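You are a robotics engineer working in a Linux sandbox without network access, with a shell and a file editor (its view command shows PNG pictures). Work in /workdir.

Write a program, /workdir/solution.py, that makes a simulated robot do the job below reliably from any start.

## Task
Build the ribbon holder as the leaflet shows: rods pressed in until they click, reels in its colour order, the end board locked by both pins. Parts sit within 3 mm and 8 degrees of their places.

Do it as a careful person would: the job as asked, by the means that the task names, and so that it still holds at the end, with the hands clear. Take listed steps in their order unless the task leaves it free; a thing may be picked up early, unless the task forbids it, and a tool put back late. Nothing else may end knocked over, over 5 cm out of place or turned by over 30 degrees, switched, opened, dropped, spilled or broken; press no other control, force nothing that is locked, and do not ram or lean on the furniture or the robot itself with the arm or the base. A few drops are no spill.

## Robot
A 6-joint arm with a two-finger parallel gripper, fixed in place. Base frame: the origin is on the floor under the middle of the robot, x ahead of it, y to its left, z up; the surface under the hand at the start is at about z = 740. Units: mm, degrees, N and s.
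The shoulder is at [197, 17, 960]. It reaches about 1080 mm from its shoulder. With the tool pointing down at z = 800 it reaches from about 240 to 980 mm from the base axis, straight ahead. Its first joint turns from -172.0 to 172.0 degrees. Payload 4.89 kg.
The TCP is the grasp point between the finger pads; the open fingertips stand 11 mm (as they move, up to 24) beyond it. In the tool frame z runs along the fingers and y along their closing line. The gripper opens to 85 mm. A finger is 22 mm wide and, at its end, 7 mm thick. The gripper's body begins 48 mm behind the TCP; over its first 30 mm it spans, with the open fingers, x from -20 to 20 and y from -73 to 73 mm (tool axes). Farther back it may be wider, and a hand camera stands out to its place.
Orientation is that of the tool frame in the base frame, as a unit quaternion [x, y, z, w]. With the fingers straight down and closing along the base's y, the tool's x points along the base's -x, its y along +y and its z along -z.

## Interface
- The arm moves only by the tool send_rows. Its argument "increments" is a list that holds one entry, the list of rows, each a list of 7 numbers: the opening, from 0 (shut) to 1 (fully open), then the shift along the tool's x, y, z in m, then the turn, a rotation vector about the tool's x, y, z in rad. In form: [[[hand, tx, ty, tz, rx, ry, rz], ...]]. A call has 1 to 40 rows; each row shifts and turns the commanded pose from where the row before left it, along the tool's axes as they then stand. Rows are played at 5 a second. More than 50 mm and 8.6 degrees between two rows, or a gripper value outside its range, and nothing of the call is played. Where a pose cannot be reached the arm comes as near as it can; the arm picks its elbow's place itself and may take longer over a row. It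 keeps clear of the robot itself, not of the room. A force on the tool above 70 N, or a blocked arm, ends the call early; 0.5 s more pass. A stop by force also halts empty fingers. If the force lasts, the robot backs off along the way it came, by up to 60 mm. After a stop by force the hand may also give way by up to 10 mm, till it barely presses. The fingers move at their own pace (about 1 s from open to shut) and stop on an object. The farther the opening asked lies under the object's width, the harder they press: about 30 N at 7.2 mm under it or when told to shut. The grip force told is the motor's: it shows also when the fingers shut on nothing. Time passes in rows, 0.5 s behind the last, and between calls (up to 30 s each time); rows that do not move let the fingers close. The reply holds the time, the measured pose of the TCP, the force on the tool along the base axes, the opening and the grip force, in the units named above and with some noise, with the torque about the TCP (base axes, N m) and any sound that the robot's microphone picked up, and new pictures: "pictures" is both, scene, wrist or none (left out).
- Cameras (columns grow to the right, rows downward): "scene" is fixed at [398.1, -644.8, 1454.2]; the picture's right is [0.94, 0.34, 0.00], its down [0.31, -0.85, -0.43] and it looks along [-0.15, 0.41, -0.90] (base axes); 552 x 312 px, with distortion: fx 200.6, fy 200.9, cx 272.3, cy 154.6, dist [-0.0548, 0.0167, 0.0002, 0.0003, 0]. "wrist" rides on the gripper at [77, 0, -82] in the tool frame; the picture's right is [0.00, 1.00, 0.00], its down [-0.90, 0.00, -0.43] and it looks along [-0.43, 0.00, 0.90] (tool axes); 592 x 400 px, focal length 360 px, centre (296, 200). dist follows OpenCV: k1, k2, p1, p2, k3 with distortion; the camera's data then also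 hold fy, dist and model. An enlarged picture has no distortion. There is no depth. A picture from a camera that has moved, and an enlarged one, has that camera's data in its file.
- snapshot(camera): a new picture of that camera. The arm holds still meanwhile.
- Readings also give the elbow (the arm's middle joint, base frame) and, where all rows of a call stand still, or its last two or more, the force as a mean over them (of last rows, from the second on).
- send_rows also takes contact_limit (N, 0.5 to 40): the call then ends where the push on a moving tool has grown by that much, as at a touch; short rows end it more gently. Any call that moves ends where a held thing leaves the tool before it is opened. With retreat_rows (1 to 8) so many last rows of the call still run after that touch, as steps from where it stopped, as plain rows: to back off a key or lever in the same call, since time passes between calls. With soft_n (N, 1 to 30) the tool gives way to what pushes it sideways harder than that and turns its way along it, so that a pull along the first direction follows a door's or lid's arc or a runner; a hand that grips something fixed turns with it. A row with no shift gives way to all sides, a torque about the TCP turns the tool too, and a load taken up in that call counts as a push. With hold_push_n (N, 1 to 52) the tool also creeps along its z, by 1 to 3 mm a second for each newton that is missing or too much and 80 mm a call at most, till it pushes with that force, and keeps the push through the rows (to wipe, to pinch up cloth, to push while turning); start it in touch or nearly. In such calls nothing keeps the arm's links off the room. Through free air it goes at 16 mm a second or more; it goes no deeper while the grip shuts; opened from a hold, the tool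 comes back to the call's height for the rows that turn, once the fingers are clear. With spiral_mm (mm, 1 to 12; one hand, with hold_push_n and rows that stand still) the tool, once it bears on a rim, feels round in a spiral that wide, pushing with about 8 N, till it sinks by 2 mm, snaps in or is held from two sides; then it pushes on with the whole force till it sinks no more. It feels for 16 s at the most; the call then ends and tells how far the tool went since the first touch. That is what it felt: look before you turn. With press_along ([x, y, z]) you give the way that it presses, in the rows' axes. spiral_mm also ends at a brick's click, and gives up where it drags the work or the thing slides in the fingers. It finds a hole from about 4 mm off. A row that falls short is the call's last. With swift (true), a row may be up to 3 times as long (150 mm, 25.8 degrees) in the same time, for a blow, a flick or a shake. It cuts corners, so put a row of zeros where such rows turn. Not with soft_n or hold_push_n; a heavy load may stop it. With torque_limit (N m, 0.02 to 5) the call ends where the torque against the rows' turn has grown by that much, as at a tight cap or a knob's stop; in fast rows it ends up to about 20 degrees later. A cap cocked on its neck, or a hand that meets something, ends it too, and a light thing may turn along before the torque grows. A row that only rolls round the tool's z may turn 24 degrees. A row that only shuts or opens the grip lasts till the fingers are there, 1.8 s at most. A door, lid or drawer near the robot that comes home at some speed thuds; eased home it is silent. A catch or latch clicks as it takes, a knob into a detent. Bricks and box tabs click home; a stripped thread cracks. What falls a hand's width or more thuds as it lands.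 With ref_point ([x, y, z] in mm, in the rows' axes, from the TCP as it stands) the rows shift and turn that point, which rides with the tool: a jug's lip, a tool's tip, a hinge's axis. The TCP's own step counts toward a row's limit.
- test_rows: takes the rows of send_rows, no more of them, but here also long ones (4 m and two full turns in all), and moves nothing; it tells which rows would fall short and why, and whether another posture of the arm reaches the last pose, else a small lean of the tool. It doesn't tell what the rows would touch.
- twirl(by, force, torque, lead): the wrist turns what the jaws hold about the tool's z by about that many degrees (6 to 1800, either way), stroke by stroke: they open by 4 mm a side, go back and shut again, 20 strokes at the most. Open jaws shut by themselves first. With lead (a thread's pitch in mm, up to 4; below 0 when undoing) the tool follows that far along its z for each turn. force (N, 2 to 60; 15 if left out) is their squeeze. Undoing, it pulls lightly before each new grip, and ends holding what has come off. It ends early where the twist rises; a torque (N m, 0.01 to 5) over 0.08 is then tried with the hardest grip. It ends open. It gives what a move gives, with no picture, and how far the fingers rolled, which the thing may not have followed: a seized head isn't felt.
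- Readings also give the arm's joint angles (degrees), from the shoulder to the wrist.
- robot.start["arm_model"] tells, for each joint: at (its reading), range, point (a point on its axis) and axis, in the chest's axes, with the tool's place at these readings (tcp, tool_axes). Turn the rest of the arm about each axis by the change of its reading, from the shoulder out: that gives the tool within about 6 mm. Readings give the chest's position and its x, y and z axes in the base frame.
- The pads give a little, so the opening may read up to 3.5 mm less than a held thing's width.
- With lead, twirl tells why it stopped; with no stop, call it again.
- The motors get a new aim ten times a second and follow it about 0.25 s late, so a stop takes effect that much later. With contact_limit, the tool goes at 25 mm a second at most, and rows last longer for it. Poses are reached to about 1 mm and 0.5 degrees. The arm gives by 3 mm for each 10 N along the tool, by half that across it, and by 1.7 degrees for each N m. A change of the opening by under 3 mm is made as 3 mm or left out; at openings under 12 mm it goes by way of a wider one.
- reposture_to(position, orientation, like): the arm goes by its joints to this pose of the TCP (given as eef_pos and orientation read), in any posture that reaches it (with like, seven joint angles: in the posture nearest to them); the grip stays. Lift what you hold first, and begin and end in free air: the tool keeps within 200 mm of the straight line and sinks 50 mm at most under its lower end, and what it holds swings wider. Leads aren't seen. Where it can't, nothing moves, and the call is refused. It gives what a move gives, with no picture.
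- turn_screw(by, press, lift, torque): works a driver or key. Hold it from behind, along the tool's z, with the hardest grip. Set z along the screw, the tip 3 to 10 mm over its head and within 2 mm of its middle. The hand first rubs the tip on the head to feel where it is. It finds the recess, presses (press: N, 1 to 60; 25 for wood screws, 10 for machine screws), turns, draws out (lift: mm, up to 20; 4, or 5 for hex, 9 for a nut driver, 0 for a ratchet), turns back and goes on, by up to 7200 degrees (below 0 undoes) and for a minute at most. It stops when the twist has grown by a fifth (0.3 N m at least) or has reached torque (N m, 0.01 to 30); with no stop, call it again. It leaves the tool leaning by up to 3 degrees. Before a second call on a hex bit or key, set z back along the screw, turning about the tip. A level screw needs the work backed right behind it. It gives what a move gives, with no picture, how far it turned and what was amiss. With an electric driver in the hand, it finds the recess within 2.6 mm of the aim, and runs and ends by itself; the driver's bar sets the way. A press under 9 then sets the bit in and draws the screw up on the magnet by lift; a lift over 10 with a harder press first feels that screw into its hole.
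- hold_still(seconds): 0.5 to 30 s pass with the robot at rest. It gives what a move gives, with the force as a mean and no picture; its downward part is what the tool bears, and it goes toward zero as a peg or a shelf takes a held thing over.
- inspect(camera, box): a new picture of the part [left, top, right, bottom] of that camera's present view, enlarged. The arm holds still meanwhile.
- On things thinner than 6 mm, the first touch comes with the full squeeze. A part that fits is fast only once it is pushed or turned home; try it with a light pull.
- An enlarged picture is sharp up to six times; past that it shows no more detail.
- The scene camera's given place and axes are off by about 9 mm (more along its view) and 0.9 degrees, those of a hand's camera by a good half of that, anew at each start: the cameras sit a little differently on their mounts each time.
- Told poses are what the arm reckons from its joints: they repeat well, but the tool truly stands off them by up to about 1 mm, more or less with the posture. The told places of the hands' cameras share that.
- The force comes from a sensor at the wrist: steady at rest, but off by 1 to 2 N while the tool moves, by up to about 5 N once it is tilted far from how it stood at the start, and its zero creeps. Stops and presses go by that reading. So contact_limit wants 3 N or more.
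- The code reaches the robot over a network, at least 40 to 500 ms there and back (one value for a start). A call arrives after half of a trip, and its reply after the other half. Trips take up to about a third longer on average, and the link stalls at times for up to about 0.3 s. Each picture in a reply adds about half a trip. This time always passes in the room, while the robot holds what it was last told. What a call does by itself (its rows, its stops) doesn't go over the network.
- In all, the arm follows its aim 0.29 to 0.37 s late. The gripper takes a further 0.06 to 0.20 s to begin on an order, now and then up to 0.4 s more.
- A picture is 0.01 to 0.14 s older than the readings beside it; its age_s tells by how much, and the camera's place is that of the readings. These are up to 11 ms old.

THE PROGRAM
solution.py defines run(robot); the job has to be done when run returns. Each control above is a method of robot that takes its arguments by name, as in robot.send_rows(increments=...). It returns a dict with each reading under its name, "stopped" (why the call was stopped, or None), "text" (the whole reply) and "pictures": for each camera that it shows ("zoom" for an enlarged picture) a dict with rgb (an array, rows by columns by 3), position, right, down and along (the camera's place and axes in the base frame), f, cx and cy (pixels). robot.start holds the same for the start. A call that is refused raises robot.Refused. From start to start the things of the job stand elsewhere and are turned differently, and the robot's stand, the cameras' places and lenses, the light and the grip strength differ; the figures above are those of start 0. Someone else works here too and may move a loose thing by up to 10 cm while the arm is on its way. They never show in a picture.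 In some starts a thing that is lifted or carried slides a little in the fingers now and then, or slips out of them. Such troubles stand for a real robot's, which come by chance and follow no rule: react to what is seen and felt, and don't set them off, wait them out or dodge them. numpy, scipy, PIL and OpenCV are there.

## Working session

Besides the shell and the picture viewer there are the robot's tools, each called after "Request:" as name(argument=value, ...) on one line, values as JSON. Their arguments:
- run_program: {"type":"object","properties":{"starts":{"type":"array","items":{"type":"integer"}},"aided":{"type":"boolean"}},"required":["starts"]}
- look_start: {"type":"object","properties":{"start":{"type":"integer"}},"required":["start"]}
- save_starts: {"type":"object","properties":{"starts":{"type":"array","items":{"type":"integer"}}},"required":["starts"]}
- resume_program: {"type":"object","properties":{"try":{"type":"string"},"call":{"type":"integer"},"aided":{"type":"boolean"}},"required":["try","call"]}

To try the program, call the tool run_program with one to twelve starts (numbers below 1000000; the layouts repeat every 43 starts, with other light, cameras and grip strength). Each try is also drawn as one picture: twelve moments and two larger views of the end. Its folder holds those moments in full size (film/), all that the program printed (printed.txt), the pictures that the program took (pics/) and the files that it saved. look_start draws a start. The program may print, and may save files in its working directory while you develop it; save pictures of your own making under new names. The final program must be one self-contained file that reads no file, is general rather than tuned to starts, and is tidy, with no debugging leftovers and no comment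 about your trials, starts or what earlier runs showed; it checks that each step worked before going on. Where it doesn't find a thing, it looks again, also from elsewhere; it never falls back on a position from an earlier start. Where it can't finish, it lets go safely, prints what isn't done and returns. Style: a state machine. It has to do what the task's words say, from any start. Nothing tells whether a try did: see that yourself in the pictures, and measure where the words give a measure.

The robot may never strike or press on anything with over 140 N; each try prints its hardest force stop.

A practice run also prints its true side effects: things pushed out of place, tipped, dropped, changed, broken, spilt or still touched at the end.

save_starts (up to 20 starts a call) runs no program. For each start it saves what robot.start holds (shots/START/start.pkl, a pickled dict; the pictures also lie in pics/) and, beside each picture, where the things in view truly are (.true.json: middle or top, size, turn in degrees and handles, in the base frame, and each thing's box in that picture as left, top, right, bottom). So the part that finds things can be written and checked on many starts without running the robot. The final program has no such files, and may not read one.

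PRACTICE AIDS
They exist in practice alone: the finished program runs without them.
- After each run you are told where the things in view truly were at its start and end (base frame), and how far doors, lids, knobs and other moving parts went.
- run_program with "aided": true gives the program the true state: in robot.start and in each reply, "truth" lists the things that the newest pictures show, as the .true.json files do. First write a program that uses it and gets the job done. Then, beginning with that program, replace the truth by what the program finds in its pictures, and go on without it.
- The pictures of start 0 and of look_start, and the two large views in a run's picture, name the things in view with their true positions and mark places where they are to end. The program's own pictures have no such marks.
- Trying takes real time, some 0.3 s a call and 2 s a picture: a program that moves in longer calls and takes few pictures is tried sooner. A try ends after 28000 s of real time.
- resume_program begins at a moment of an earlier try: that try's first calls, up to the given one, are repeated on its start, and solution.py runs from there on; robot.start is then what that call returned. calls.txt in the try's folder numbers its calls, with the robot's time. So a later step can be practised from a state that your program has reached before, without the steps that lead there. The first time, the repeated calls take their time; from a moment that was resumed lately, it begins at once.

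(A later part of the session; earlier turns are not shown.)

Request:
run_program(starts=[925689,871645,920272,226222,882306,25450,748771,93278,88231,54554,272317,345167])

```text
start 925689: the program ran to its end; ended at 465 s after 272 calls; force stops 0; side effects: none; picture: runs/041_start925689/film.png
truly, at the start (base frame, mm): locking pin middle [458.0, 410.0, 761.0], turned 66.0 degrees; locking pin middle [500.0, 215.0, 766.0], turned -95.0 degrees; end board middle [436.0, 136.0, 791.0], turned -95.0 degrees; red ribbon reel middle [506.0, 841.0, 776.0], turned 160.0 degrees; yellow ribbon reel middle [398.0, 760.0, 776.0], turned 160.0 degrees; green ribbon reel middle [518.0, 900.0, 776.0], turned 160.0 degrees; blue ribbon reel middle [413.0, 830.0, 776.0], turned 160.0 degrees; purple ribbon reel middle [480.0, 722.0, 776.0], turned 160.0 degrees; orange ribbon reel middle [428.0, 901.0, 776.0], turned 160.0 degrees; pink ribbon reel middle [493.0, 784.0, 776.0], turned 160.0 degrees; holder rod middle [390.0, 239.0, 771.0], turned 84.0 degrees; holder rod middle [442.0, 235.0, 771.0], turned 84.0 degrees; rod rest middle [442.0, 208.0, 755.0], turned -95.0 degrees; ribbon holder leaflet middle [742.0, 450.0, 873.0], turned -83.0 degrees
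truly, at the end (base frame, mm): locking pin middle [487.0, 472.0, 764.0], turned 66.0 degrees; locking pin middle [363.0, 472.0, 764.0], turned -94.0 degrees; end board middle [424.0, 488.0, 790.0], turned 90.0 degrees; red ribbon reel middle [387.0, 586.0, 791.0], turned 176.0 degrees; yellow ribbon reel middle [386.0, 560.0, 791.0], turned 1.0 degrees; green ribbon reel middle [386.0, 535.0, 791.0], turned 90.0 degrees; blue ribbon reel middle [387.0, 508.0, 791.0], turned 176.0 degrees; purple ribbon reel middle [463.0, 582.0, 791.0], turned 180.0 degrees; orange ribbon reel middle [463.0, 548.0, 791.0], turned 136.0 degrees; pink ribbon reel middle [463.0, 514.0, 791.0], turned 180.0 degrees; holder rod middle [387.0, 544.0, 792.0], turned 176.0 degrees; holder rod middle [463.0, 544.0, 792.0], turned 10.0 degrees; rod rest middle [441.0, 208.0, 755.0], turned -95.0 degrees; ribbon holder leaflet middle [742.0, 450.0, 873.0], turned -83.0 degrees; reel cradle middle [456.0, 821.0, 748.0], turned -102.0 degrees
The ribbon holder is built.

start 871645: the program ran to its end; ended at 572 s after 288 calls; force stops 0; side effects: none; picture: runs/041_start871645/film.png
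truly, at the start (base frame, mm): locking pin middle [393.0, -522.0, 761.0], turned 111.0 degrees; locking pin middle [270.0, -613.0, 766.0], turned 179.0 degrees; end board middle [187.0, -554.0, 791.0], turned 179.0 degrees; red ribbon reel middle [844.0, -520.0, 776.0], turned 108.0 degrees; yellow ribbon reel middle [714.0, -485.0, 776.0], turned 108.0 degrees; green ribbon reel middle [898.0, -494.0, 776.0], turned 108.0 degrees; blue ribbon reel middle [779.0, -453.0, 776.0], turned 108.0 degrees; purple ribbon reel middle [734.0, -573.0, 776.0], turned 108.0 degrees; orange ribbon reel middle [844.0, -422.0, 776.0], turned 108.0 degrees; pink ribbon reel middle [791.0, -545.0, 776.0], turned 108.0 degrees; holder rod middle [286.0, -501.0, 771.0], turned -2.0 degrees; holder rod middle [285.0, -553.0, 771.0], turned -2.0 degrees
truly, at the end (base frame, mm): locking pin middle [472.0, -463.0, 764.0], turned 111.0 degrees; locking pin middle [472.0, -587.0, 764.0], turned 179.0 degrees; end board middle [488.0, -524.0, 790.0], turned 0.0 degrees; red ribbon reel middle [586.0, -487.0, 791.0], turned -86.0 degrees; yellow ribbon reel middle [559.0, -487.0, 791.0], turned 87.0 degrees; green ribbon reel middle [534.0, -487.0, 791.0], turned 87.0 degrees; blue ribbon reel middle [507.0, -487.0, 791.0], turned 87.0 degrees; purple ribbon reel middle [582.0, -563.0, 791.0], turned 90.0 degrees; orange ribbon reel middle [546.0, -563.0, 791.0], turned 89.0 degrees; pink ribbon reel middle [512.0, -563.0, 791.0], turned 90.0 degrees; holder rod middle [543.0, -487.0, 792.0], turned 88.0 degrees; holder rod middle [543.0, -563.0, 792.0], turned -75.0 degrees; rod rest middle [259.0, -555.0, 755.0], turned 179.0 degrees; ribbon holder leaflet middle [446.0, -814.0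, 873.0], turned 165.0 degrees; reel cradle middle [798.0, -493.0, 748.0], turned -154.0 degrees
The ribbon holder is built.

start 920272: the program ran to its end; ended at 515 s after 259 calls; force stops 0; side effects: none; picture: runs/041_start920272/film.png
truly, at the start (base frame, mm): locking pin middle [503.0, 311.0, 761.0], turned 130.0 degrees; locking pin middle [547.0, 197.0, 761.0], turned -168.0 degrees; end board middle [321.0, 84.0, 791.0], turned -88.0 degrees; red ribbon reel middle [457.0, 695.0, 776.0], turned 164.0 degrees; yellow ribbon reel middle [355.0, 607.0, 776.0], turned 164.0 degrees; green ribbon reel middle [466.0, 754.0, 776.0], turned 164.0 degrees; blue ribbon reel middle [366.0, 678.0, 776.0], turned 164.0 degrees; purple ribbon reel middle [439.0, 574.0, 776.0], turned 164.0 degrees; orange ribbon reel middle [376.0, 750.0, 776.0], turned 164.0 degrees; pink ribbon reel middle [448.0, 636.0, 776.0], turned 164.0 degrees; holder rod middle [262.0, 180.0, 771.0], turned 91.0 degrees; holder rod middle [314.0, 182.0, 771.0], turned 91.0 degrees
truly, at the end (base frame, mm): locking pin middle [487.0, 372.0, 764.0], turned 130.0 degrees; locking pin middle [363.0, 372.0, 764.0], turned -168.0 degrees; end board middle [425.0, 388.0, 790.0], turned -90.0 degrees; red ribbon reel middle [387.0, 486.0, 791.0], turned 175.0 degrees; yellow ribbon reel middle [387.0, 460.0, 791.0], turned 175.0 degrees; green ribbon reel middle [387.0, 434.0, 791.0], turned 176.0 degrees; blue ribbon reel middle [387.0, 407.0, 791.0], turned 176.0 degrees; purple ribbon reel middle [463.0, 482.0, 791.0], turned 179.0 degrees; orange ribbon reel middle [463.0, 448.0, 791.0], turned 180.0 degrees; pink ribbon reel middle [463.0, 412.0, 791.0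], turned 180.0 degrees; holder rod middle [387.0, 443.0, 792.0], turned 176.0 degrees; holder rod middle [463.0, 443.0, 792.0], turned 179.0 degrees; rod rest middle [317.0, 156.0, 755.0], turned -88.0 degrees; ribbon holder leaflet middle [700.0, 369.0, 873.0], turned -96.0 degrees; reel cradle middle [409.0, 672.0, 748.0], turned -99.0 degrees
The ribbon holder is built.

start 226222: the program ran to its end; ended at 440 s after 263 calls; force stops 0; side effects: none; picture: runs/041_start226222/film.png
truly, at the start (base frame, mm): locking pin middle [480.0, 311.0, 761.0], turned 113.0 degrees; locking pin middle [394.0, 334.0, 766.0], turned -100.0 degrees; end board middle [323.0, 261.0, 791.0], turned -100.0 degrees; red ribbon reel middle [362.0, 823.0, 776.0], turned -173.0 degrees; yellow ribbon reel middle [303.0, 702.0, 776.0], turned -173.0 degrees; green ribbon reel middle [347.0, 881.0, 776.0], turned -173.0 degrees; blue ribbon reel middle [285.0, 772.0, 776.0], turned -173.0 degrees; purple ribbon reel middle [393.0, 705.0, 776.0], turned -173.0 degrees; orange ribbon reel middle [266.0, 842.0, 776.0], turned -173.0 degrees; pink ribbon reel middle [377.0, 766.0, 776.0], turned -173.0 degrees; holder rod middle [286.0, 367.0, 771.0], turned 79.0 degrees; holder rod middle [338.0, 359.0, 771.0], turned 79.0 degrees; reel cradle middle [327.0, 783.0, 748.0], turned -75.0 degrees; rod rest middle [335.0, 332.0, 755.0], turned -100.0 degrees
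truly, at the end (base frame, mm): locking pin middle [487.0, 472.0, 764.0], turned 112.0 degrees; locking pin middle [363.0, 472.0, 764.0], turned -99.0 degrees; end board middle [424.0, 488.0, 790.0], turned -90.0 degrees; red ribbon reel middle [387.0, 586.0, 791.0], turned 2.0 degrees; yellow ribbon reel middle [387.0, 560.0, 791.0], turned 0.0 degrees; green ribbon reel middle [387.0, 533.0, 791.0], turned 0.0 degrees; blue ribbon reel middle [387.0, 507.0, 791.0], turned 5.0 degrees; purple ribbon reel middle [463.0, 582.0, 791.0], turned 16.0 degrees; orange ribbon reel middle [463.0, 547.0, 791.0], turned 180.0 degrees; pink ribbon reel middle [463.0, 512.0, 791.0], turned 178.0 degrees; holder rod middle [387.0, 543.0, 792.0], turned 5.0 degrees; holder rod middle [463.0, 543.0, 792.0], turned 21.0 degrees; rod rest middle [335.0, 332.0, 755.0], turned -100.0 degrees; reel cradle middle [327.0, 783.0, 748.0], turned -75.0 degrees; ribbon holder leaflet middle [700.0, 618.0, 873.0], turned -86.0 degrees
The ribbon holder is built.

start 882306: the program ran to its end; ended at 504 s after 284 calls; force stops 0; side effects: none; picture: runs/041_start882306/film.png
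truly, at the start (base frame, mm): locking pin middle [285.0, -574.0, 761.0], turned 20.0 degrees; locking pin middle [104.0, -614.0, 766.0], turned -179.0 degrees; end board middle [19.0, -557.0, 791.0], turned -179.0 degrees; red ribbon reel middle [723.0, -456.0, 776.0], turned 76.0 degrees; yellow ribbon reel middle [631.0, -357.0, 776.0], turned 76.0 degrees; green ribbon reel middle [782.0, -463.0, 776.0], turned 76.0 degrees; blue ribbon reel middle [703.0, -365.0, 776.0], turned 76.0 degrees; purple ribbon reel middle [602.0, -442.0, 776.0], turned 76.0 degrees; orange ribbon reel middle [774.0, -373.0, 776.0], turned 76.0 degrees; pink ribbon reel middle [664.0, -449.0, 776.0], turned 76.0 degrees; holder rod middle [117.0, -502.0, 771.0], turned -1.0 degrees; holder rod middle [118.0, -554.0, 771.0], turned -1.0 degrees
truly, at the end (base frame, mm): locking pin middle [372.0, -587.0, 764.0], turned 20.0 degrees; locking pin middle [372.0, -463.0, 764.0], turned -179.0 degrees; end board middle [388.0, -525.0, 790.0], turned -180.0 degrees; red ribbon reel middle [486.0, -487.0, 791.0], turned -89.0 degrees; yellow ribbon reel middle [460.0, -487.0, 791.0], turned -89.0 degrees; green ribbon reel middle [433.0, -487.0, 791.0], turned 88.0 degrees; blue ribbon reel middle [407.0, -487.0, 791.0], turned -89.0 degrees; purple ribbon reel middle [481.0, -563.0, 791.0], turned 88.0 degrees; orange ribbon reel middle [446.0, -563.0, 791.0], turned 89.0 degrees; pink ribbon reel middle [412.0, -563.0, 791.0], turned 90.0 degrees; holder rod middle [443.0, -487.0, 792.0], turned -87.0 degrees; holder rod middle [443.0, -563.0, 792.0], turned 61.0 degrees; rod rest middle [91.0, -556.0, 755.0], turned -179.0 degrees; reel cradle middle [698.0, -409.0, 748.0], turned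 173.0 degrees; ribbon holder leaflet middle [524.0, -818.0, 873.0], turned -165.0 degrees
The ribbon holder is built.

start 25450: the program ran to its end; ended at 532 s after 282 calls; force stops 0; side effects: none; picture: runs/041_start25450/film.png
truly, at the start (base frame, mm): locking pin middle [532.0, 352.0, 761.0], turned 44.0 degrees; locking pin middle [401.0, 257.0, 766.0], turned -99.0 degrees; end board middle [331.0, 183.0, 791.0], turned -99.0 degrees; red ribbon reel middle [464.0, 853.0, 776.0], turned -169.0 degrees; yellow ribbon reel middle [413.0, 728.0, 776.0], turned -169.0 degrees; green ribbon reel middle [444.0, 910.0, 776.0], turned -169.0 degrees; blue ribbon reel middle [390.0, 796.0, 776.0], turned -169.0 degrees; purple ribbon reel middle [502.0, 737.0, 776.0], turned -169.0 degrees; orange ribbon reel middle [367.0, 864.0, 776.0], turned -169.0 degrees; pink ribbon reel middle [482.0, 797.0, 776.0], turned -169.0 degrees; holder rod middle [292.0, 288.0, 771.0], turned 80.0 degrees; holder rod middle [344.0, 280.0, 771.0], turned 80.0 degrees
truly, at the end (base frame, mm): locking pin middle [487.0, 472.0, 764.0], turned 44.0 degrees; locking pin middle [363.0, 472.0, 764.0], turned -99.0 degrees; end board middle [425.0, 488.0, 790.0], turned -90.0 degrees; red ribbon reel middle [387.0, 586.0, 791.0], turned 1.0 degrees; yellow ribbon reel middle [387.0, 561.0, 791.0], turned 1.0 degrees; green ribbon reel middle [387.0, 534.0, 791.0], turned 1.0 degrees; blue ribbon reel middle [387.0, 508.0, 791.0], turned 1.0 degrees; purple ribbon reel middle [463.0, 582.0, 791.0], turned 179.0 degrees; orange ribbon reel middle [463.0, 548.0, 791.0], turned 169.0 degrees; pink ribbon reel middle [463.0, 512.0, 791.0], turned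 169.0 degrees; holder rod middle [387.0, 543.0, 792.0], turned 1.0 degrees; holder rod middle [463.0, 543.0, 792.0], turned 163.0 degrees; rod rest middle [342.0, 254.0, 755.0], turned -99.0 degrees; ribbon holder leaflet middle [706.0, 549.0, 873.0], turned -78.0 degrees; reel cradle middle [431.0, 810.0, 748.0], turned -71.0 degrees
The ribbon holder is built.

start 748771: the program ran to its end; ended at 498 s after 261 calls; force stops 0; side effects: none; picture: runs/041_start748771/film.png
truly, at the start (base frame, mm): locking pin middle [415.0, 226.0, 761.0], turned -113.0 degrees; locking pin middle [462.0, 12.0, 766.0], turned -116.0 degrees; end board middle [374.0, -38.0, 791.0], turned -116.0 degrees; red ribbon reel middle [391.0, 672.0, 776.0], turned 157.0 degrees; yellow ribbon reel middle [279.0, 598.0, 776.0], turned 157.0 degrees; green ribbon reel middle [407.0, 730.0, 776.0], turned 157.0 degrees; blue ribbon reel middle [298.0, 667.0, 776.0], turned 157.0 degrees; purple ribbon reel middle [358.0, 555.0, 776.0], turned 157.0 degrees; orange ribbon reel middle [318.0, 736.0, 776.0], turned 157.0 degrees; pink ribbon reel middle [375.0, 615.0, 776.0], turned 157.0 degrees; holder rod middle [368.0, 74.0, 771.0], turned 63.0 degrees; holder rod middle [415.0, 51.0, 771.0], turned 63.0 degrees; reel cradle middle [341.0, 655.0, 748.0], turned -106.0 degrees
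truly, at the end (base frame, mm): locking pin middle [487.0, 322.0, 764.0], turned -113.0 degrees; locking pin middle [363.0, 322.0, 765.0], turned -115.0 degrees; end board middle [425.0, 337.0, 790.0], turned 90.0 degrees; red ribbon reel middle [387.0, 436.0, 791.0], turned 3.0 degrees; yellow ribbon reel middle [387.0, 410.0, 791.0], turned 1.0 degrees; green ribbon reel middle [387.0, 383.0, 791.0], turned 3.0 degrees; blue ribbon reel middle [387.0, 357.0, 791.0], turned 3.0 degrees; purple ribbon reel middle [463.0, 431.0, 791.0], turned 16.0 degrees; orange ribbon reel middle [463.0, 397.0, 791.0], turned 17.0 degrees; pink ribbon reel middle [463.0, 362.0, 791.0], turned 179.0 degrees; holder rod middle [387.0, 393.0, 792.0], turned 3.0 degrees; holder rod middle [463.0, 393.0, 792.0], turned 10.0 degrees; ribbon holder leaflet middle [677.0, 295.0, 873.0], turned -89.0 degrees; rod rest middle [405.0, 26.0, 755.0], turned -116.0 degrees; reel cradle middle [341.0, 655.0, 748.0], turned -106.0 degrees
The ribbon holder is built.

start 93278: the program ran to its end; ended at 653 s after 319 calls; force stops 0; side effects: none; picture: runs/041_start93278/film.png
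truly, at the start (base frame, mm): locking pin middle [444.0, 456.0, 761.0], turned -3.0 degrees; locking pin middle [406.0, 251.0, 766.0], turned -125.0 degrees; end board middle [310.0, 216.0, 791.0], turned -125.0 degrees; red ribbon reel middle [417.0, 857.0, 776.0], turned 168.0 degrees; yellow ribbon reel middle [320.0, 763.0, 776.0], turned 168.0 degrees; green ribbon reel middle [422.0, 917.0, 776.0], turned 168.0 degrees; blue ribbon reel middle [326.0, 835.0, 776.0], turned 168.0 degrees; purple ribbon reel middle [406.0, 736.0, 776.0], turned 168.0 degrees; orange ribbon reel middle [332.0, 907.0, 776.0], turned 168.0 degrees; pink ribbon reel middle [412.0, 798.0, 776.0], turned 168.0 degrees; holder rod middle [323.0, 328.0, 771.0], turned 53.0 degrees; holder rod middle [365.0, 298.0, 771.0], turned 53.0 degrees
truly, at the end (base frame, mm): locking pin middle [487.0, 522.0, 764.0], turned -3.0 degrees; locking pin middle [363.0, 522.0, 764.0], turned -125.0 degrees; end board middle [425.0, 538.0, 790.0], turned -90.0 degrees; red ribbon reel middle [387.0, 634.0, 791.0], turned 0.0 degrees; yellow ribbon reel middle [387.0, 609.0, 791.0], turned 3.0 degrees; green ribbon reel middle [387.0, 583.0, 791.0], turned -180.0 degrees; blue ribbon reel middle [387.0, 557.0, 791.0], turned 1.0 degrees; purple ribbon reel middle [463.0, 632.0, 791.0], turned 178.0 degrees; orange ribbon reel middle [463.0, 596.0, 791.0], turned 3.0 degrees; pink ribbon reel middle [463.0, 562.0, 791.0], turned 179.0 degrees; holder rod middle [387.0, 593.0, 792.0], turned 4.0 degrees; holder rod middle [463.0, 593.0, 792.0], turned 2.0 degrees; rod rest middle [352.0, 276.0, 755.0], turned -125.0 degrees; ribbon holder leaflet middle [627.0, 665.0, 873.0], turned -94.0 degrees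; reel cradle middle [370.0, 831.0, 748.0], turned -95.0 degrees
The ribbon holder is built.

start 88231: the program ran to its end; ended at 471 s after 261 calls; force stops 0; side effects: none; picture: runs/041_start88231/film.png
truly, at the start (base frame, mm): locking pin middle [496.0, 364.0, 761.0], turned -142.0 degrees; locking pin middle [628.0, 295.0, 761.0], turned -87.0 degrees; end board middle [332.0, 168.0, 791.0], turned -98.0 degrees; red ribbon reel middle [503.0, 807.0, 776.0], turned 170.0 degrees; yellow ribbon reel middle [410.0, 709.0, 776.0], turned 170.0 degrees; green ribbon reel middle [505.0, 867.0, 776.0], turned 170.0 degrees; blue ribbon reel middle [413.0, 781.0, 776.0], turned 170.0 degrees; purple ribbon reel middle [497.0, 685.0, 776.0], turned 170.0 degrees; orange ribbon reel middle [417.0, 853.0, 776.0], turned 170.0 degrees; pink ribbon reel middle [500.0, 748.0, 776.0], turned 170.0 degrees; holder rod middle [293.0, 273.0, 771.0], turned 80.0 degrees; holder rod middle [344.0, 266.0, 771.0], turned 80.0 degrees; rod rest middle [343.0, 240.0, 755.0], turned -98.0 degrees; ribbon holder leaflet middle [709.0, 554.0, 873.0], turned -104.0 degrees
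truly, at the end (base frame, mm): locking pin middle [487.0, 472.0, 764.0], turned -142.0 degrees; locking pin middle [363.0, 472.0, 764.0], turned -71.0 degrees; end board middle [425.0, 488.0, 790.0], turned -90.0 degrees; red ribbon reel middle [387.0, 586.0, 791.0], turned 0.0 degrees; yellow ribbon reel middle [387.0, 560.0, 791.0], turned 2.0 degrees; green ribbon reel middle [387.0, 534.0, 791.0], turned 2.0 degrees; blue ribbon reel middle [387.0, 507.0, 791.0], turned 2.0 degrees; purple ribbon reel middle [463.0, 582.0, 791.0], turned 180.0 degrees; orange ribbon reel middle [463.0, 547.0, 791.0], turned 180.0 degrees; pink ribbon reel middle [463.0, 512.0, 791.0], turned 180.0 degrees; holder rod middle [387.0, 544.0, 792.0], turned 2.0 degrees; holder rod middle [463.0, 544.0, 792.0], turned 2.0 degrees; rod rest middle [343.0, 240.0, 755.0], turned -98.0 degrees; ribbon holder leaflet middle [709.0, 554.0, 873.0], turned -104.0 degrees; reel cradle middle [457.0, 779.0, 748.0], turned -92.0 degrees
The ribbon holder is built.

start 54554: the program ran to its end; ended at 456 s after 291 calls; force stops 0; side effects: none; picture: runs/041_start54554/film.png
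truly, at the start (base frame, mm): locking pin middle [227.0, -561.0, 761.0], turned -86.0 degrees; locking pin middle [63.0, -653.0, 761.0], turned 71.0 degrees; end board middle [-2.0, -432.0, 791.0], turned 175.0 degrees; red ribbon reel middle [663.0, -522.0, 776.0], turned 68.0 degrees; yellow ribbon reel middle [587.0, -411.0, 776.0], turned 68.0 degrees; green ribbon reel middle [721.0, -537.0, 776.0], turned 68.0 degrees; blue ribbon reel middle [657.0, -429.0, 776.0], turned 68.0 degrees; purple ribbon reel middle [545.0, -491.0, 776.0], turned 68.0 degrees; orange ribbon reel middle [726.0, -447.0, 776.0], turned 68.0 degrees; pink ribbon reel middle [606.0, -507.0, 776.0], turned 68.0 degrees; holder rod middle [101.0, -387.0, 771.0], turned -7.0 degrees; holder rod middle [97.0, -439.0, 771.0], turned -7.0 degrees; rod rest middle [70.0, -438.0, 755.0], turned 175.0 degrees; ribbon holder leaflet middle [404.0, -749.0, 873.0], turned -180.0 degrees
truly, at the end (base frame, mm): locking pin middle [322.0, -537.0, 764.0], turned -86.0 degrees; locking pin middle [322.0, -413.0, 764.0], turned 70.0 degrees; end board middle [338.0, -475.0, 790.0], turned 0.0 degrees; red ribbon reel middle [436.0, -437.0, 791.0], turned -87.0 degrees; yellow ribbon reel middle [409.0, -437.0, 791.0], turned -90.0 degrees; green ribbon reel middle [383.0, -437.0, 791.0], turned -87.0 degrees; blue ribbon reel middle [357.0, -437.0, 791.0], turned -90.0 degrees; purple ribbon reel middle [431.0, -513.0, 791.0], turned -86.0 degrees; orange ribbon reel middle [397.0, -513.0, 791.0], turned -86.0 degrees; pink ribbon reel middle [361.0, -513.0, 791.0], turned -86.0 degrees; holder rod middle [393.0, -437.0, 792.0], turned -87.0 degrees; holder rod middle [393.0, -513.0, 792.0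], turned -86.0 degrees; rod rest middle [70.0, -439.0, 755.0], turned 175.0 degrees; ribbon holder leaflet middle [404.0, -749.0, 873.0], turned -180.0 degrees; reel cradle middle [645.0, -472.0, 748.0], turned 165.0 degrees
The ribbon holder is built.

start 272317: the program ran to its end; ended at 567 s after 292 calls; force stops 0; side effects: none; picture: runs/041_start272317/film.png
truly, at the start (base frame, mm): locking pin middle [347.0, -578.0, 761.0], turned 1.0 degrees; locking pin middle [193.0, -546.0, 761.0], turned -5.0 degrees; end board middle [109.0, -422.0, 791.0], turned 179.0 degrees; red ribbon reel middle [741.0, -579.0, 776.0], turned 86.0 degrees; yellow ribbon reel middle [634.0, -497.0, 776.0], turned 86.0 degrees; green ribbon reel middle [801.0, -576.0, 776.0], turned 86.0 degrees; blue ribbon reel middle [706.0, -493.0, 776.0], turned 86.0 degrees; purple ribbon reel middle [619.0, -586.0, 776.0], turned 86.0 degrees; orange ribbon reel middle [778.0, -489.0, 776.0], turned 86.0 degrees; pink ribbon reel middle [682.0, -583.0, 776.0], turned 86.0 degrees; holder rod middle [208.0, -370.0, 771.0], turned -3.0 degrees; holder rod middle [208.0, -422.0, 771.0], turned -3.0 degrees
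truly, at the end (base frame, mm): locking pin middle [422.0, -587.0, 764.0], turned 161.0 degrees; locking pin middle [422.0, -463.0, 764.0], turned -5.0 degrees; end board middle [439.0, -524.0, 790.0], turned -180.0 degrees; red ribbon reel middle [536.0, -487.0, 791.0], turned -90.0 degrees; yellow ribbon reel middle [510.0, -487.0, 791.0], turned -60.0 degrees; green ribbon reel middle [485.0, -487.0, 791.0], turned -72.0 degrees; blue ribbon reel middle [458.0, -487.0, 791.0], turned -67.0 degrees; purple ribbon reel middle [532.0, -563.0, 791.0], turned 89.0 degrees; orange ribbon reel middle [496.0, -563.0, 791.0], turned -90.0 degrees; pink ribbon reel middle [463.0, -563.0, 791.0], turned 63.0 degrees; holder rod middle [493.0, -487.0, 792.0], turned -72.0 degrees; holder rod middle [493.0, -563.0, 792.0], turned 11.0 degrees; rod rest middle [181.0, -422.0, 755.0], turned 179.0 degrees; reel cradle middle [709.0, -537.0, 748.0], turned -177.0 degrees; ribbon holder leaflet middle [352.0, -806.0, 873.0], turned -175.0 degrees
The ribbon holder is built.

start 345167: the program ran to its end; ended at 558 s after 290 calls; force stops 0; side effects: none; picture: runs/041_start345167/film.png
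truly, at the start (base frame, mm): locking pin middle [610.0, -231.0, 761.0], turned -42.0 degrees; locking pin middle [592.0, -282.0, 761.0], turned -174.0 degrees; end board middle [461.0, -403.0, 791.0], turned -86.0 degrees; red ribbon reel middle [665.0, 314.0, 776.0], turned 175.0 degrees; yellow ribbon reel middle [582.0, 208.0, 776.0], turned 175.0 degrees; green ribbon reel middle [662.0, 374.0, 776.0], turned 175.0 degrees; blue ribbon reel middle [579.0, 280.0, 776.0], turned 175.0 degrees; purple ribbon reel middle [671.0, 192.0, 776.0], turned 175.0 degrees; orange ribbon reel middle [575.0, 352.0, 776.0], turned 175.0 degrees; pink ribbon reel middle [668.0, 255.0, 776.0], turned 175.0 degrees; holder rod middle [400.0, -308.0, 771.0], turned 92.0 degrees; holder rod middle [452.0, -304.0, 771.0], turned 92.0 degrees; ribbon holder leaflet middle [818.0, -90.0, 873.0], turned -96.0 degrees; rod rest middle [456.0, -331.0, 755.0], turned -86.0 degrees
truly, at the end (base frame, mm): locking pin middle [637.0, -78.0, 764.0], turned -42.0 degrees; locking pin middle [513.0, -78.0, 764.0], turned -174.0 degrees; end board middle [576.0, -62.0, 790.0], turned -90.0 degrees; red ribbon reel middle [537.0, 37.0, 791.0], turned 0.0 degrees; yellow ribbon reel middle [537.0, 10.0, 791.0], turned 5.0 degrees; green ribbon reel middle [537.0, -17.0, 791.0], turned 6.0 degrees; blue ribbon reel middle [537.0, -43.0, 791.0], turned 1.0 degrees; purple ribbon reel middle [613.0, 32.0, 791.0], turned 179.0 degrees; orange ribbon reel middle [613.0, -2.0, 791.0], turned 166.0 degrees; pink ribbon reel middle [613.0, -36.0, 791.0], turned 166.0 degrees; holder rod middle [537.0, -6.0, 792.0], turned 6.0 degrees; holder rod middle [613.0, -6.0, 792.0], turned 156.0 degrees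; rod rest middle [456.0, -331.0, 755.0], turned -86.0 degrees; ribbon holder leaflet middle [818.0, -90.0, 873.0], turned -96.0 degrees; reel cradle middle [623.0, 282.0, 748.0], turned -87.0 degrees
The ribbon holder is built.
```

```bash
cd /workdir && for d in runs/041_*; do echo "== $d: $(cat $d/printed.txt | tr '\n' ' ' | cut -c1-300)"; done; head -20 runs/041_start93278/calls.txt; cat tmp/seq.py
```

```text
== runs/041_start226222: The ribbon holder is built. 
== runs/041_start25450: The ribbon holder is built. 
== runs/041_start272317: The ribbon holder is built. 
== runs/041_start345167: The ribbon holder is built. 
== runs/041_start54554: The ribbon holder is built. 
== runs/041_start748771: The ribbon holder is built. 
== runs/041_start871645: The ribbon holder is built. 
== runs/041_start882306: The ribbon holder is built. 
== runs/041_start88231: The ribbon holder is built. 
== runs/041_start920272: The ribbon holder is built. 
== runs/041_start925689: The ribbon holder is built. 
== runs/041_start93278: The ribbon holder is built. 
1 0.2 s test_rows
2 3.2 s send_rows
3 3.8 s test_rows
4 6.5 s send_rows
5 7.1 s test_rows
6 9.0 s send_rows
7 9.5 s test_rows
8 12.2 s send_rows
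9 12.7 s test_rows
10 15.4 s send_rows
11 15.9 s test_rows
12 18.7 s send_rows
13 19.1 s test_rows
14 21.1 s send_rows
15 21.8 s test_rows
16 24.2 s send_rows
17 24.6 s test_rows
18 27.8 s send_rows
19 28.3 s test_rows
20 31.9 s send_rows
import sys, glob, os, json, cv2, numpy as np
d=sys.argv[1]; a=int(sys.argv[2]); b=int(sys.argv[3]); out=sys.argv[4]
fs=sorted(glob.glob(d+'/pics/*_wrist.png'), key=lambda f:int(os.path.basename(f).split('_')[0]))
fs=[f for f in fs if a<=int(os.path.basename(f).split('_')[0])<=b]
print([os.path.basename(f).split('_')[0] for f in fs])
ims=[]
for f in fs[:20]:
    im=cv2.resize(cv2.imread(f),(370,250),interpolation=cv2.INTER_AREA); cv2.putText(im,os.path.basename(f).split('_')[0],(4,16),0,0.55,(0,255,255),2); ims.append(im)
while len(ims)%4: ims.append(np.zeros_like(ims[0]))
cv2.imwrite(out,np.vstack([np.hstack(ims[i:i+4]) for i in range(0,len(ims),4)]))
```

View /workdir/runs/041_start93278/film.png

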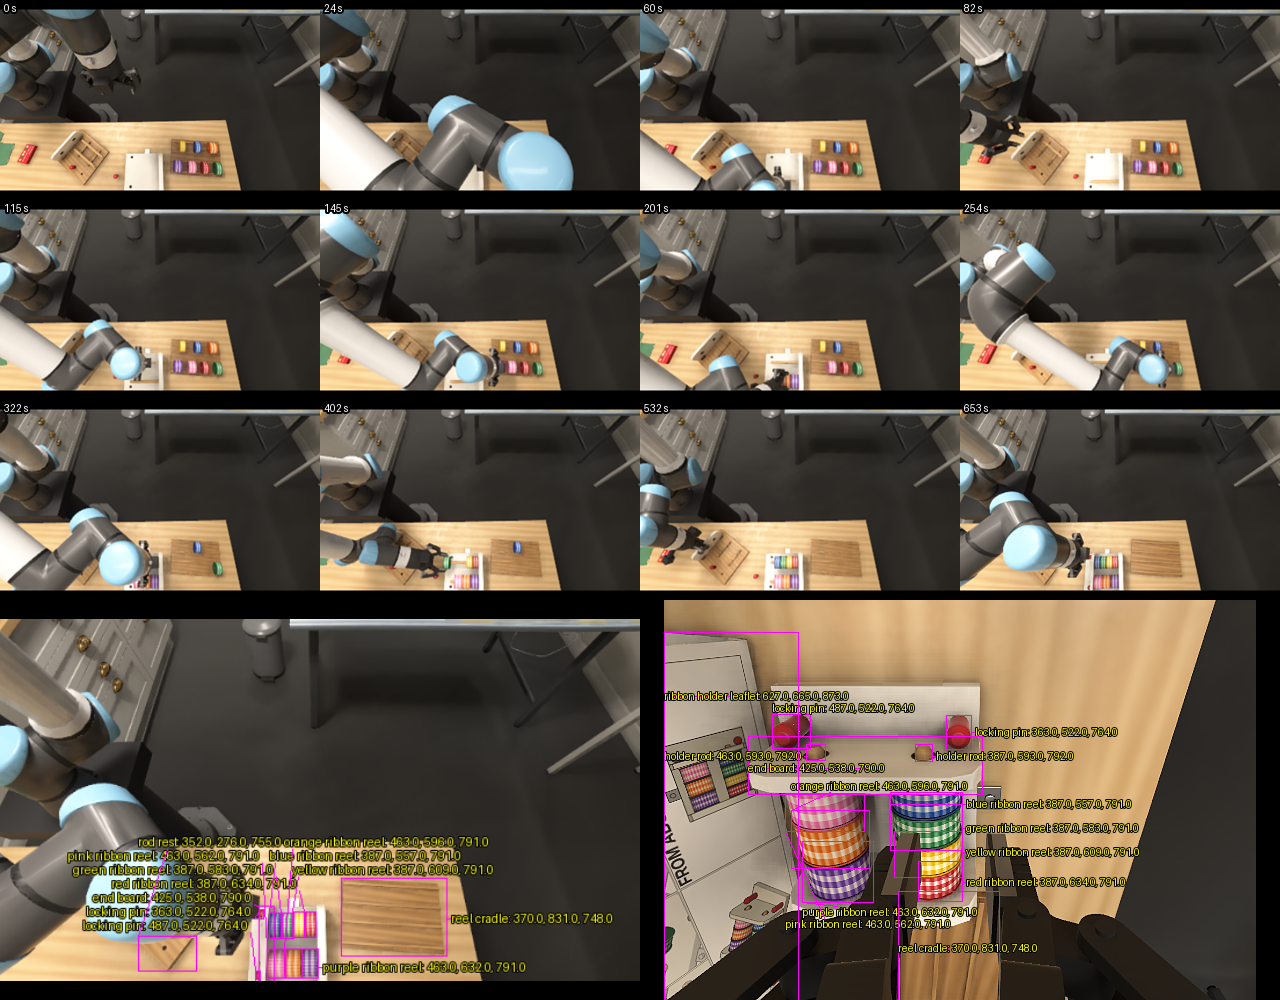

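```bash
cd /workdir && awk '$2>330 && $2<350' runs/041_start93278/calls.txt | head -3; awk '$2>500 && $2<520' runs/041_start93278/calls.txt | head -3; ls runs/041_start93278/pics/*_wrist.png | wc -l; for d in runs/041_*; do echo "$d $(ls $d/pics/*_wrist.png | wc -l) $(ls $d/pics/*_scene.png 2>/dev/null| wc -l)"; done; python3 tmp/seq.py runs/041_start93278 185 260 tmp/a.png
```

```text
173 331.6 s send_rows
174 334.0 s send_rows
175 336.2 s send_rows
248 503.4 s send_rows
249 505.9 s send_rows
250 507.3 s send_rows
80
runs/041_start226222 61 1
runs/041_start25450 67 1
runs/041_start272317 74 1
runs/041_start345167 73 1
runs/041_start54554 61 1
runs/041_start748771 61 1
runs/041_start871645 69 1
runs/041_start882306 68 1
runs/041_start88231 61 1
runs/041_start920272 61 1
runs/041_start925689 65 1
runs/041_start93278 80 1
['189', '200', '203', '205', '211', '216', '218', '220', '223', '225', '232', '234', '236', '247', '251', '253', '256', '258', '260']
```

View /workdir/tmp/a.png

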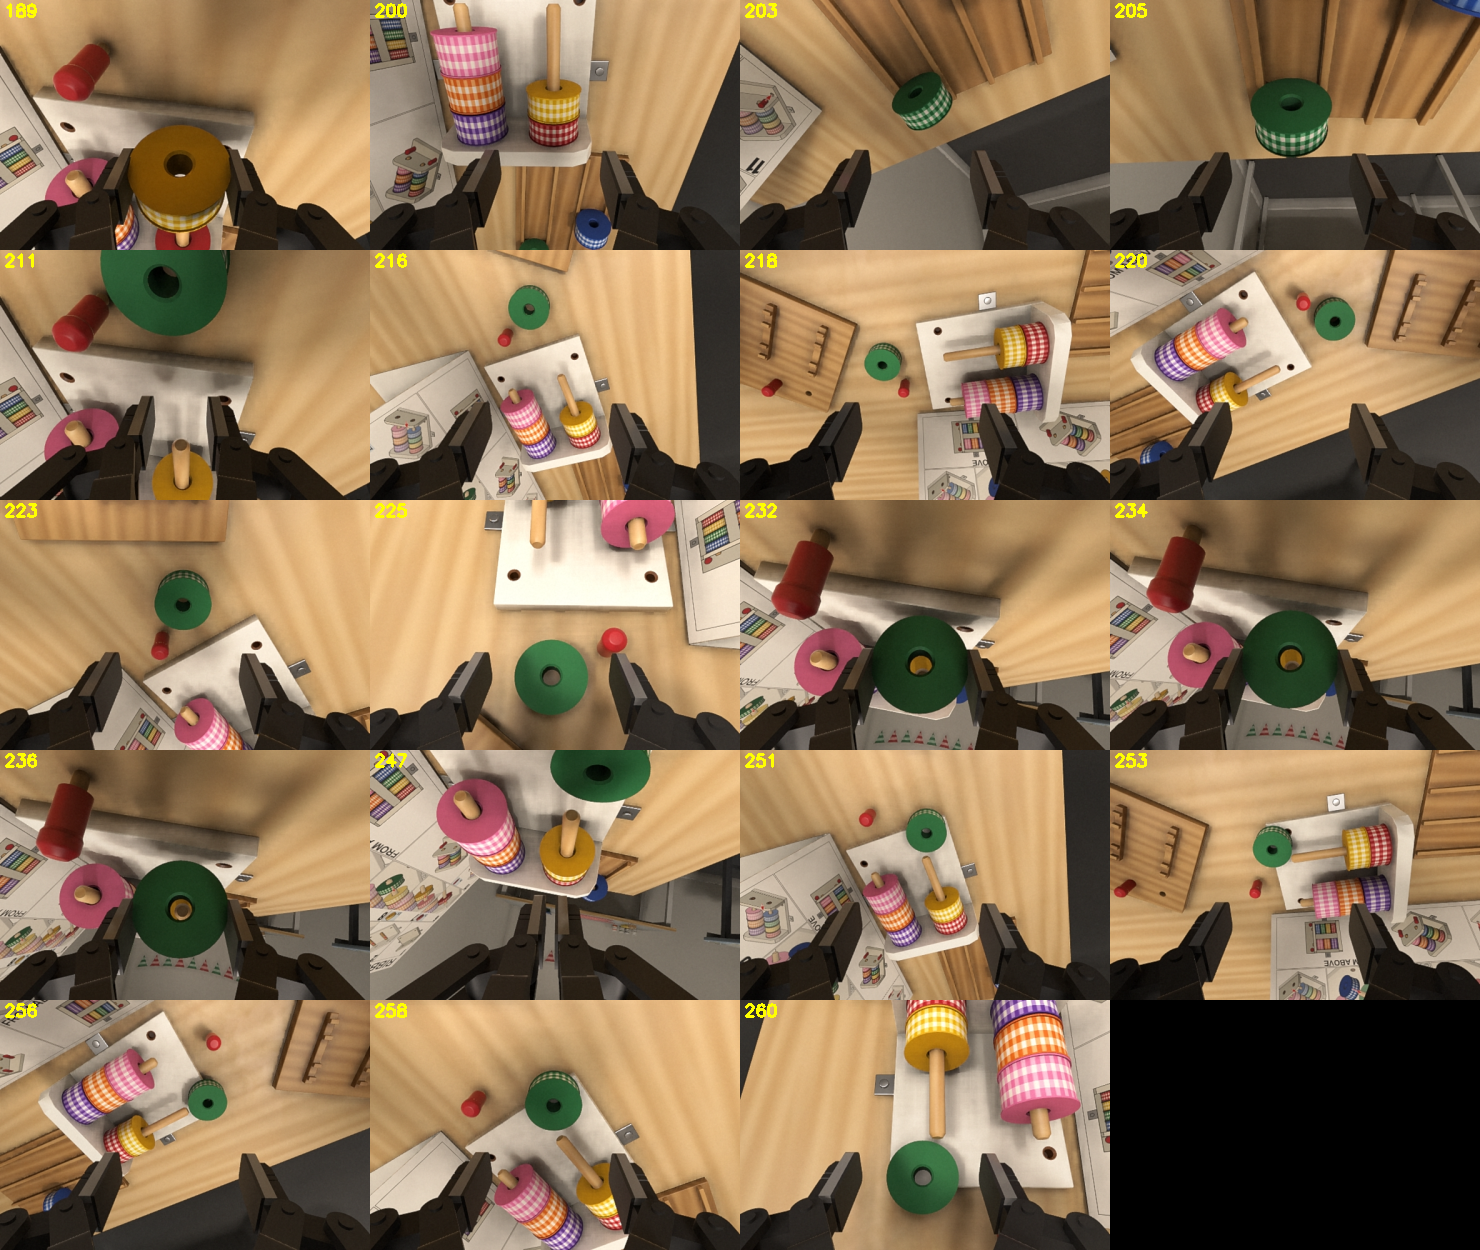

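```bash
cd /workdir && sed -n 232,250p runs/041_start93278/calls.txt; ls runs/041_start93278; cat runs/041_start93278/pics/247_wrist.json; echo; grep -n "def \|^class " src/*.py | sed -n 1,200p
```

```text
232 474.2 s send_rows
233 475.6 s send_rows
234 476.8 s send_rows
235 478.3 s send_rows
236 480.3 s send_rows
237 480.6 s test_rows
238 483.0 s send_rows
239 483.5 s test_rows
240 486.1 s send_rows
241 486.6 s test_rows
242 488.8 s send_rows
243 490.2 s send_rows
244 493.2 s send_rows
245 495.8 s send_rows
246 498.0 s send_rows
247 498.4 s test_rows
248 503.4 s send_rows
249 505.9 s send_rows
250 507.3 s send_rows
calls.txt
film
film.png
pics
printed.txt
solution.py
{"position": [387.5, 398.6, 858.9], "right": [-0.9837, -0.0006, -0.1794], "down": [-0.175, 0.2254, 0.9584], "along": [0.0398, 0.9742, -0.2218], "f": 359.7, "cx": 296.0, "cy": 200.0, "age_s": 0.03}
src/a_geom.py:21:def unit(v):
src/a_geom.py:26:def turn(rotvec):
src/a_geom.py:30:def rotvec_of(R):
src/a_geom.py:34:def rot_x(deg):
src/a_geom.py:39:def rot_y(deg):
src/a_geom.py:44:def rot_z(deg):
src/a_geom.py:49:def wrap(deg):
src/a_geom.py:53:def heading(v):
src/a_geom.py:57:def angle_between(a, b):
src/a_geom.py:61:def squared(axis, toward):
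src/a_geom.py:67:def grid(*axes):
src/a_geom.py:71:class Pose:
src/a_geom.py:74:    def __init__(self, p=(0, 0, 0), R=None):
src/a_geom.py:78:    def __mul__(self, other):
src/a_geom.py:81:    def inv(self):
src/a_geom.py:84:    def at(self, points):
src/a_geom.py:87:    def local(self, points):
src/a_geom.py:90:    def shifted(self, shift):
src/a_geom.py:93:    def toward(self, other, share):
src/a_geom.py:96:    def gap(self, other):
src/a_geom.py:100:    def near(self, other, distance, angle):
src/a_geom.py:104:class Box:
src/a_geom.py:105:    def __init__(self, low, high):
src/a_geom.py:108:    def distance(self, points):
src/a_geom.py:112:    def corners(self):
src/a_geom.py:116:class Drum:
src/a_geom.py:119:    def __init__(self, start, end, radius):
src/a_geom.py:122:    def distance(self, points):
src/a_geom.py:127:    def corners(self):
src/a_geom.py:132:class Tube(Drum):
src/a_geom.py:135:    def __init__(self, start, end, radius, bore):
src/a_geom.py:139:    def distance(self, points):
src/a_geom.py:143:class Wedge:
src/a_geom.py:146:    def __init__(self, outline, half):
src/a_geom.py:150:    def distance(self, points):
src/a_geom.py:155:    def corners(self):
src/a_geom.py:159:class Body:
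src/a_geom.py:162:    def __init__(self, solids, pose):
src/a_geom.py:167:    def distance(self, points):
src/a_geom.py:172:def distance_to(bodies, points, limit=30.0):
src/b_parts.py:20:def lathe(profile, creases=(), sides=48):
src/b_parts.py:38:def prism(outline, start, end, skip=lambda a, b: False):
src/b_parts.py:52:def rim(centre, normal, radius, kind=RIM, sides=24):
src/b_parts.py:61:def skin(start, end, radius, woven):
src/b_parts.py:73:class Shape:
src/b_parts.py:76:    def __init__(self, kind, colour, edges, solids, skin=None, edge_colour=None):
src/b_parts.py:85:    def at(self, pose):
src/b_parts.py:88:    def bottom(self, pose):
src/b_parts.py:92:def holder_shape():
src/b_parts.py:104:def board_shape():
src/b_parts.py:111:def reel_shape(colour, width):
src/b_parts.py:128:def leaflet_shape():
src/b_parts.py:153:def fingertip(opening):
src/b_parts.py:158:def finger_pieces(opening):
src/b_parts.py:172:def loft(piece, counts):
src/b_parts.py:180:def hand_points(opening):
src/b_parts.py:192:def hand_down(yaw, pitch=0.0):
src/c_arm.py:5:class Kinematics:
src/c_arm.py:11:    def __init__(self, start):
src/c_arm.py:22:    def forward(self, angles):
src/c_arm.py:30:    def solve(self, goal):
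src/c_arm.py:46:    def links(self, angles):
src/c_arm.py:52:class Bumped(Exception):
src/c_arm.py:56:class Slipped(Exception):
src/c_arm.py:60:class Arm:
src/c_arm.py:63:    def __init__(self, robot):
src/c_arm.py:71:    def read(self, reply):
src/c_arm.py:79:    def steps(self, start, goal, pace):
src/c_arm.py:84:    def rows(self, poses):
src/c_arm.py:89:    def allows(self, poses):
src/c_arm.py:98:    def play(self, poses, rest=0, pictures="none", **options):
src/c_arm.py:113:    def glide(self, poses, rest=0, pictures="none"):
src/c_arm.py:120:    def move(self, *waypoints, pace=20.0, rest=0, pictures="none"):
src/c_arm.py:128:    def trim(self, goal):
src/c_arm.py:136:    def swing(self, start, goal, pace):
src/c_arm.py:160:    def feel(self, goal, limit, pace=5.0, pictures="none", **options):
src/c_arm.py:170:    def grip(self, opening, pictures="none"):
src/d_sight.py:5:class Lens:
src/d_sight.py:8:    def __init__(self):
src/d_sight.py:13:class Shot:
src/d_sight.py:16:    def __init__(self, picture, tool, opening, lens):
src/d_sight.py:31:    def camera(self):
src/d_sight.py:34:    def project(self, points):
src/d_sight.py:38:    def rays(self, pixels):
src/d_sight.py:42:    def on_level(self, pixels, z):
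src/d_sight.py:46:    def scale(self, point):
src/d_sight.py:50:    def sample(self, image, pixels):
src/d_sight.py:56:    def shows(self, pixels, border=3):
src/d_sight.py:61:    def colour(self, name):
src/d_sight.py:68:    def whiteness(self, points):
src/d_sight.py:72:def ramp(values, low, high):
src/d_sight.py:82:def likeness(name, hue, saturation, value):
src/d_sight.py:96:class Matches:
src/d_sight.py:99:    def __init__(self, shot, points, normals, targets, weights):
src/d_sight.py:103:def visible_edges(shot, shape, pose, others=(), count=180):
src/d_sight.py:130:def find_edges(shot, colour, pixels, normals, outline, reach):
src/d_sight.py:147:def match_edges(shot, shape, pose, others, reach):
src/d_sight.py:155:class Guess:
src/d_sight.py:158:    def __init__(self, pose, shifts, turns, basis=np.eye(3)):
src/d_sight.py:166:def improve(pose, guess, matches, slack, lens=None):
src/d_sight.py:189:def fit_edges(shots, shape, guess, reaches, others=(), start=None, lens=None):
src/d_sight.py:199:def support(shot, shape, pose, others=(), within=1.3):
src/d_sight.py:210:def dark_spots(shot, level):
src/d_sight.py:227:def find_holder(shot):
src/d_sight.py:247:def reel_bearing(picture, centre):
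src/d_sight.py:260:def white_balance(shots, holder):
src/e_find.py:9:def patches(shot, colour, gap, least, hidden):
src/e_find.py:19:def match_surface(shot, shape, pose, maps, span):
src/e_find.py:34:def surface_maps(shot, colour, scale):
src/e_find.py:48:def roundness(shot, a, b):
src/e_find.py:58:def borne_out(shot, shape, pose, others):
src/e_find.py:67:def levelled(shape, pose):
src/e_find.py:76:def askew(shape, pose):
src/e_find.py:80:def fit_freely(shots, shape, pose, others, reaches):
src/e_find.py:86:def settle(shots, shape, pose, others, reaches=(6, 4, 3, 2), height=None):
src/e_find.py:98:def sighting(shot, shape, pose, others, fallen, reaches=(6, 4, 3, 2)):
src/e_find.py:103:def attitudes(shape, fallen):
src/e_find.py:113:def find_round(shot, shape, others, hidden, fallen):
src/e_find.py:134:def silhouettes(shot, placed, margin):
src/e_find.py:145:def find_board(shot, others, hidden):
src/e_find.py:158:def holes(shot, hidden):
src/e_find.py:168:def find_fallen_board(shot, others, hidden):
src/e_find.py:190:def bar_sides(picture, valid):
src/e_find.py:197:def rod_candidates(shot, level, hidden):
src/e_find.py:223:def centre_rod(shot, pose):
src/e_find.py:233:def end_contrast(shot, pose, shifts):
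src/e_find.py:247:def align_rod(shots, pose, trust):
src/e_find.py:257:def find_rods(shot, shots, hidden):
src/e_find.py:270:def find_leaflet(shots, holder):
src/e_find.py:272:    def on_face(xs, heights):
src/e_find.py:295:def edge_contrast(shot, shape, pose, shifts, others=()):
src/e_find.py:309:def agreement(shot, shape, pose, others):
src/e_find.py:320:def search_in_hand(shot, shape, expected, along, deep, pitch):
src/e_find.py:341:def find_in_hand(shot, shape, expected):
src/f_room.py:18:def alike(shape, a, b):
src/f_room.py:24:class Thing:
src/f_room.py:27:    def __init__(self, shape, pose, shots=(), trust=0.0):
src/f_room.py:31:    def body(self):
src/f_room.py:35:class Room:
src/f_room.py:38:    def __init__(self, holder):
src/f_room.py:43:    def bodies(self, without=None):
src/f_room.py:49:    def note_table(self, shots):
src/f_room.py:57:    def free_spots(self, point):
src/f_room.py:67:    def note_cradle(self):
src/f_room.py:74:    def note_rest(self, board, shots):
src/f_room.py:87:    def sightings(self, shot, shots, shape, fallen):
src/f_room.py:100:    def has_room(self, shape, pose):
src/f_room.py:109:    def discover(self, shape, shots, fallen=False):
src/f_room.py:132:    def grounded(self, shape, pose, shot):
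src/f_room.py:142:    def confirm(self, thing, shot):
src/f_room.py:163:    def way_out(self, thing):
src/f_room.py:171:    def stands_proud(self, step, shot):
src/f_room.py:184:def clearance(bodies, points):
src/g_holds.py:5:class Step:
src/g_holds.py:8:    def __init__(self, name, shape, place):
src/g_holds.py:16:    def follow(self, point):
src/g_holds.py:23:def leaflet_steps():
src/g_holds.py:37:class Grasp:
src/g_holds.py:40:    def __init__(self, tool, on, wide, off, mounts):
src/g_holds.py:44:def hold(kind, R, point, depth, turned=False):
src/g_holds.py:49:def holds(kind):
src/g_holds.py:68:def pinch_places(shape):
src/g_holds.py:82:def pinches(shape, pose):
src/g_holds.py:98:def restings(shape, held, width):
src/g_holds.py:114:def rise(tool, height):
src/g_holds.py:119:def likenesses(kind, pose, holder):
src/g_holds.py:133:def mountings(step, partway):
src/g_holds.py:143:def way_in(shape, mounting):
src/g_holds.py:153:def pusher(step):
src/g_holds.py:161:def viewpoint(target, distance, yaw, pitch):
src/h_job.py:12:class NoWay(Exception):
src/h_job.py:16:class Job:
src/h_job.py:19:    def __init__(self, robot):
src/h_job.py:26:    def run(self):
src/h_job.py:38:    def shot(self):
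src/h_job.py:41:    def hand(self):
src/h_job.py:46:    def arm_fits(self, pose):
src/h_job.py:52:    def paths(self, goal, detour):
src/h_job.py:67:    def route(self, goal, then=()):
src/h_job.py:72:    def go(self, goal, pictures="none"):
src/h_job.py:78:    def look_at(self, target, distance, yaws, pitches=(5, 20, -12, 35)):
src/h_job.py:82:        def blocked(goal):
src/h_job.py:96:    def mounting_for(self, held, margin):
src/h_job.py:109:    def has_access(self, pose, grasp, bodies, margin):
src/h_job.py:121:    def mounting_grasps(self, place):
src/h_job.py:136:    def shifting_grasps(self, place):
src/h_job.py:147:    def places(self):
src/h_job.py:165:    def seek_holder(self):
src/h_job.py:181:    def calibrate(self):
src/h_job.py:198:    def survey(self):
src/h_job.py:211:    def study_rest(self):
src/h_job.py:228:    def next_step(self):
src/h_job.py:237:    def locate(self):
src/h_job.py:247:    def still_there(self, shot):
src/h_job.py:255:    def search(self):
src/h_job.py:267:    def sweep(self):
src/h_job.py:284:    def approach(self):
src/h_job.py:312:    def take(self):
src/h_job.py:333:    def put_down(self):
src/h_job.py:350:    def release(self, lift=0.0):
```

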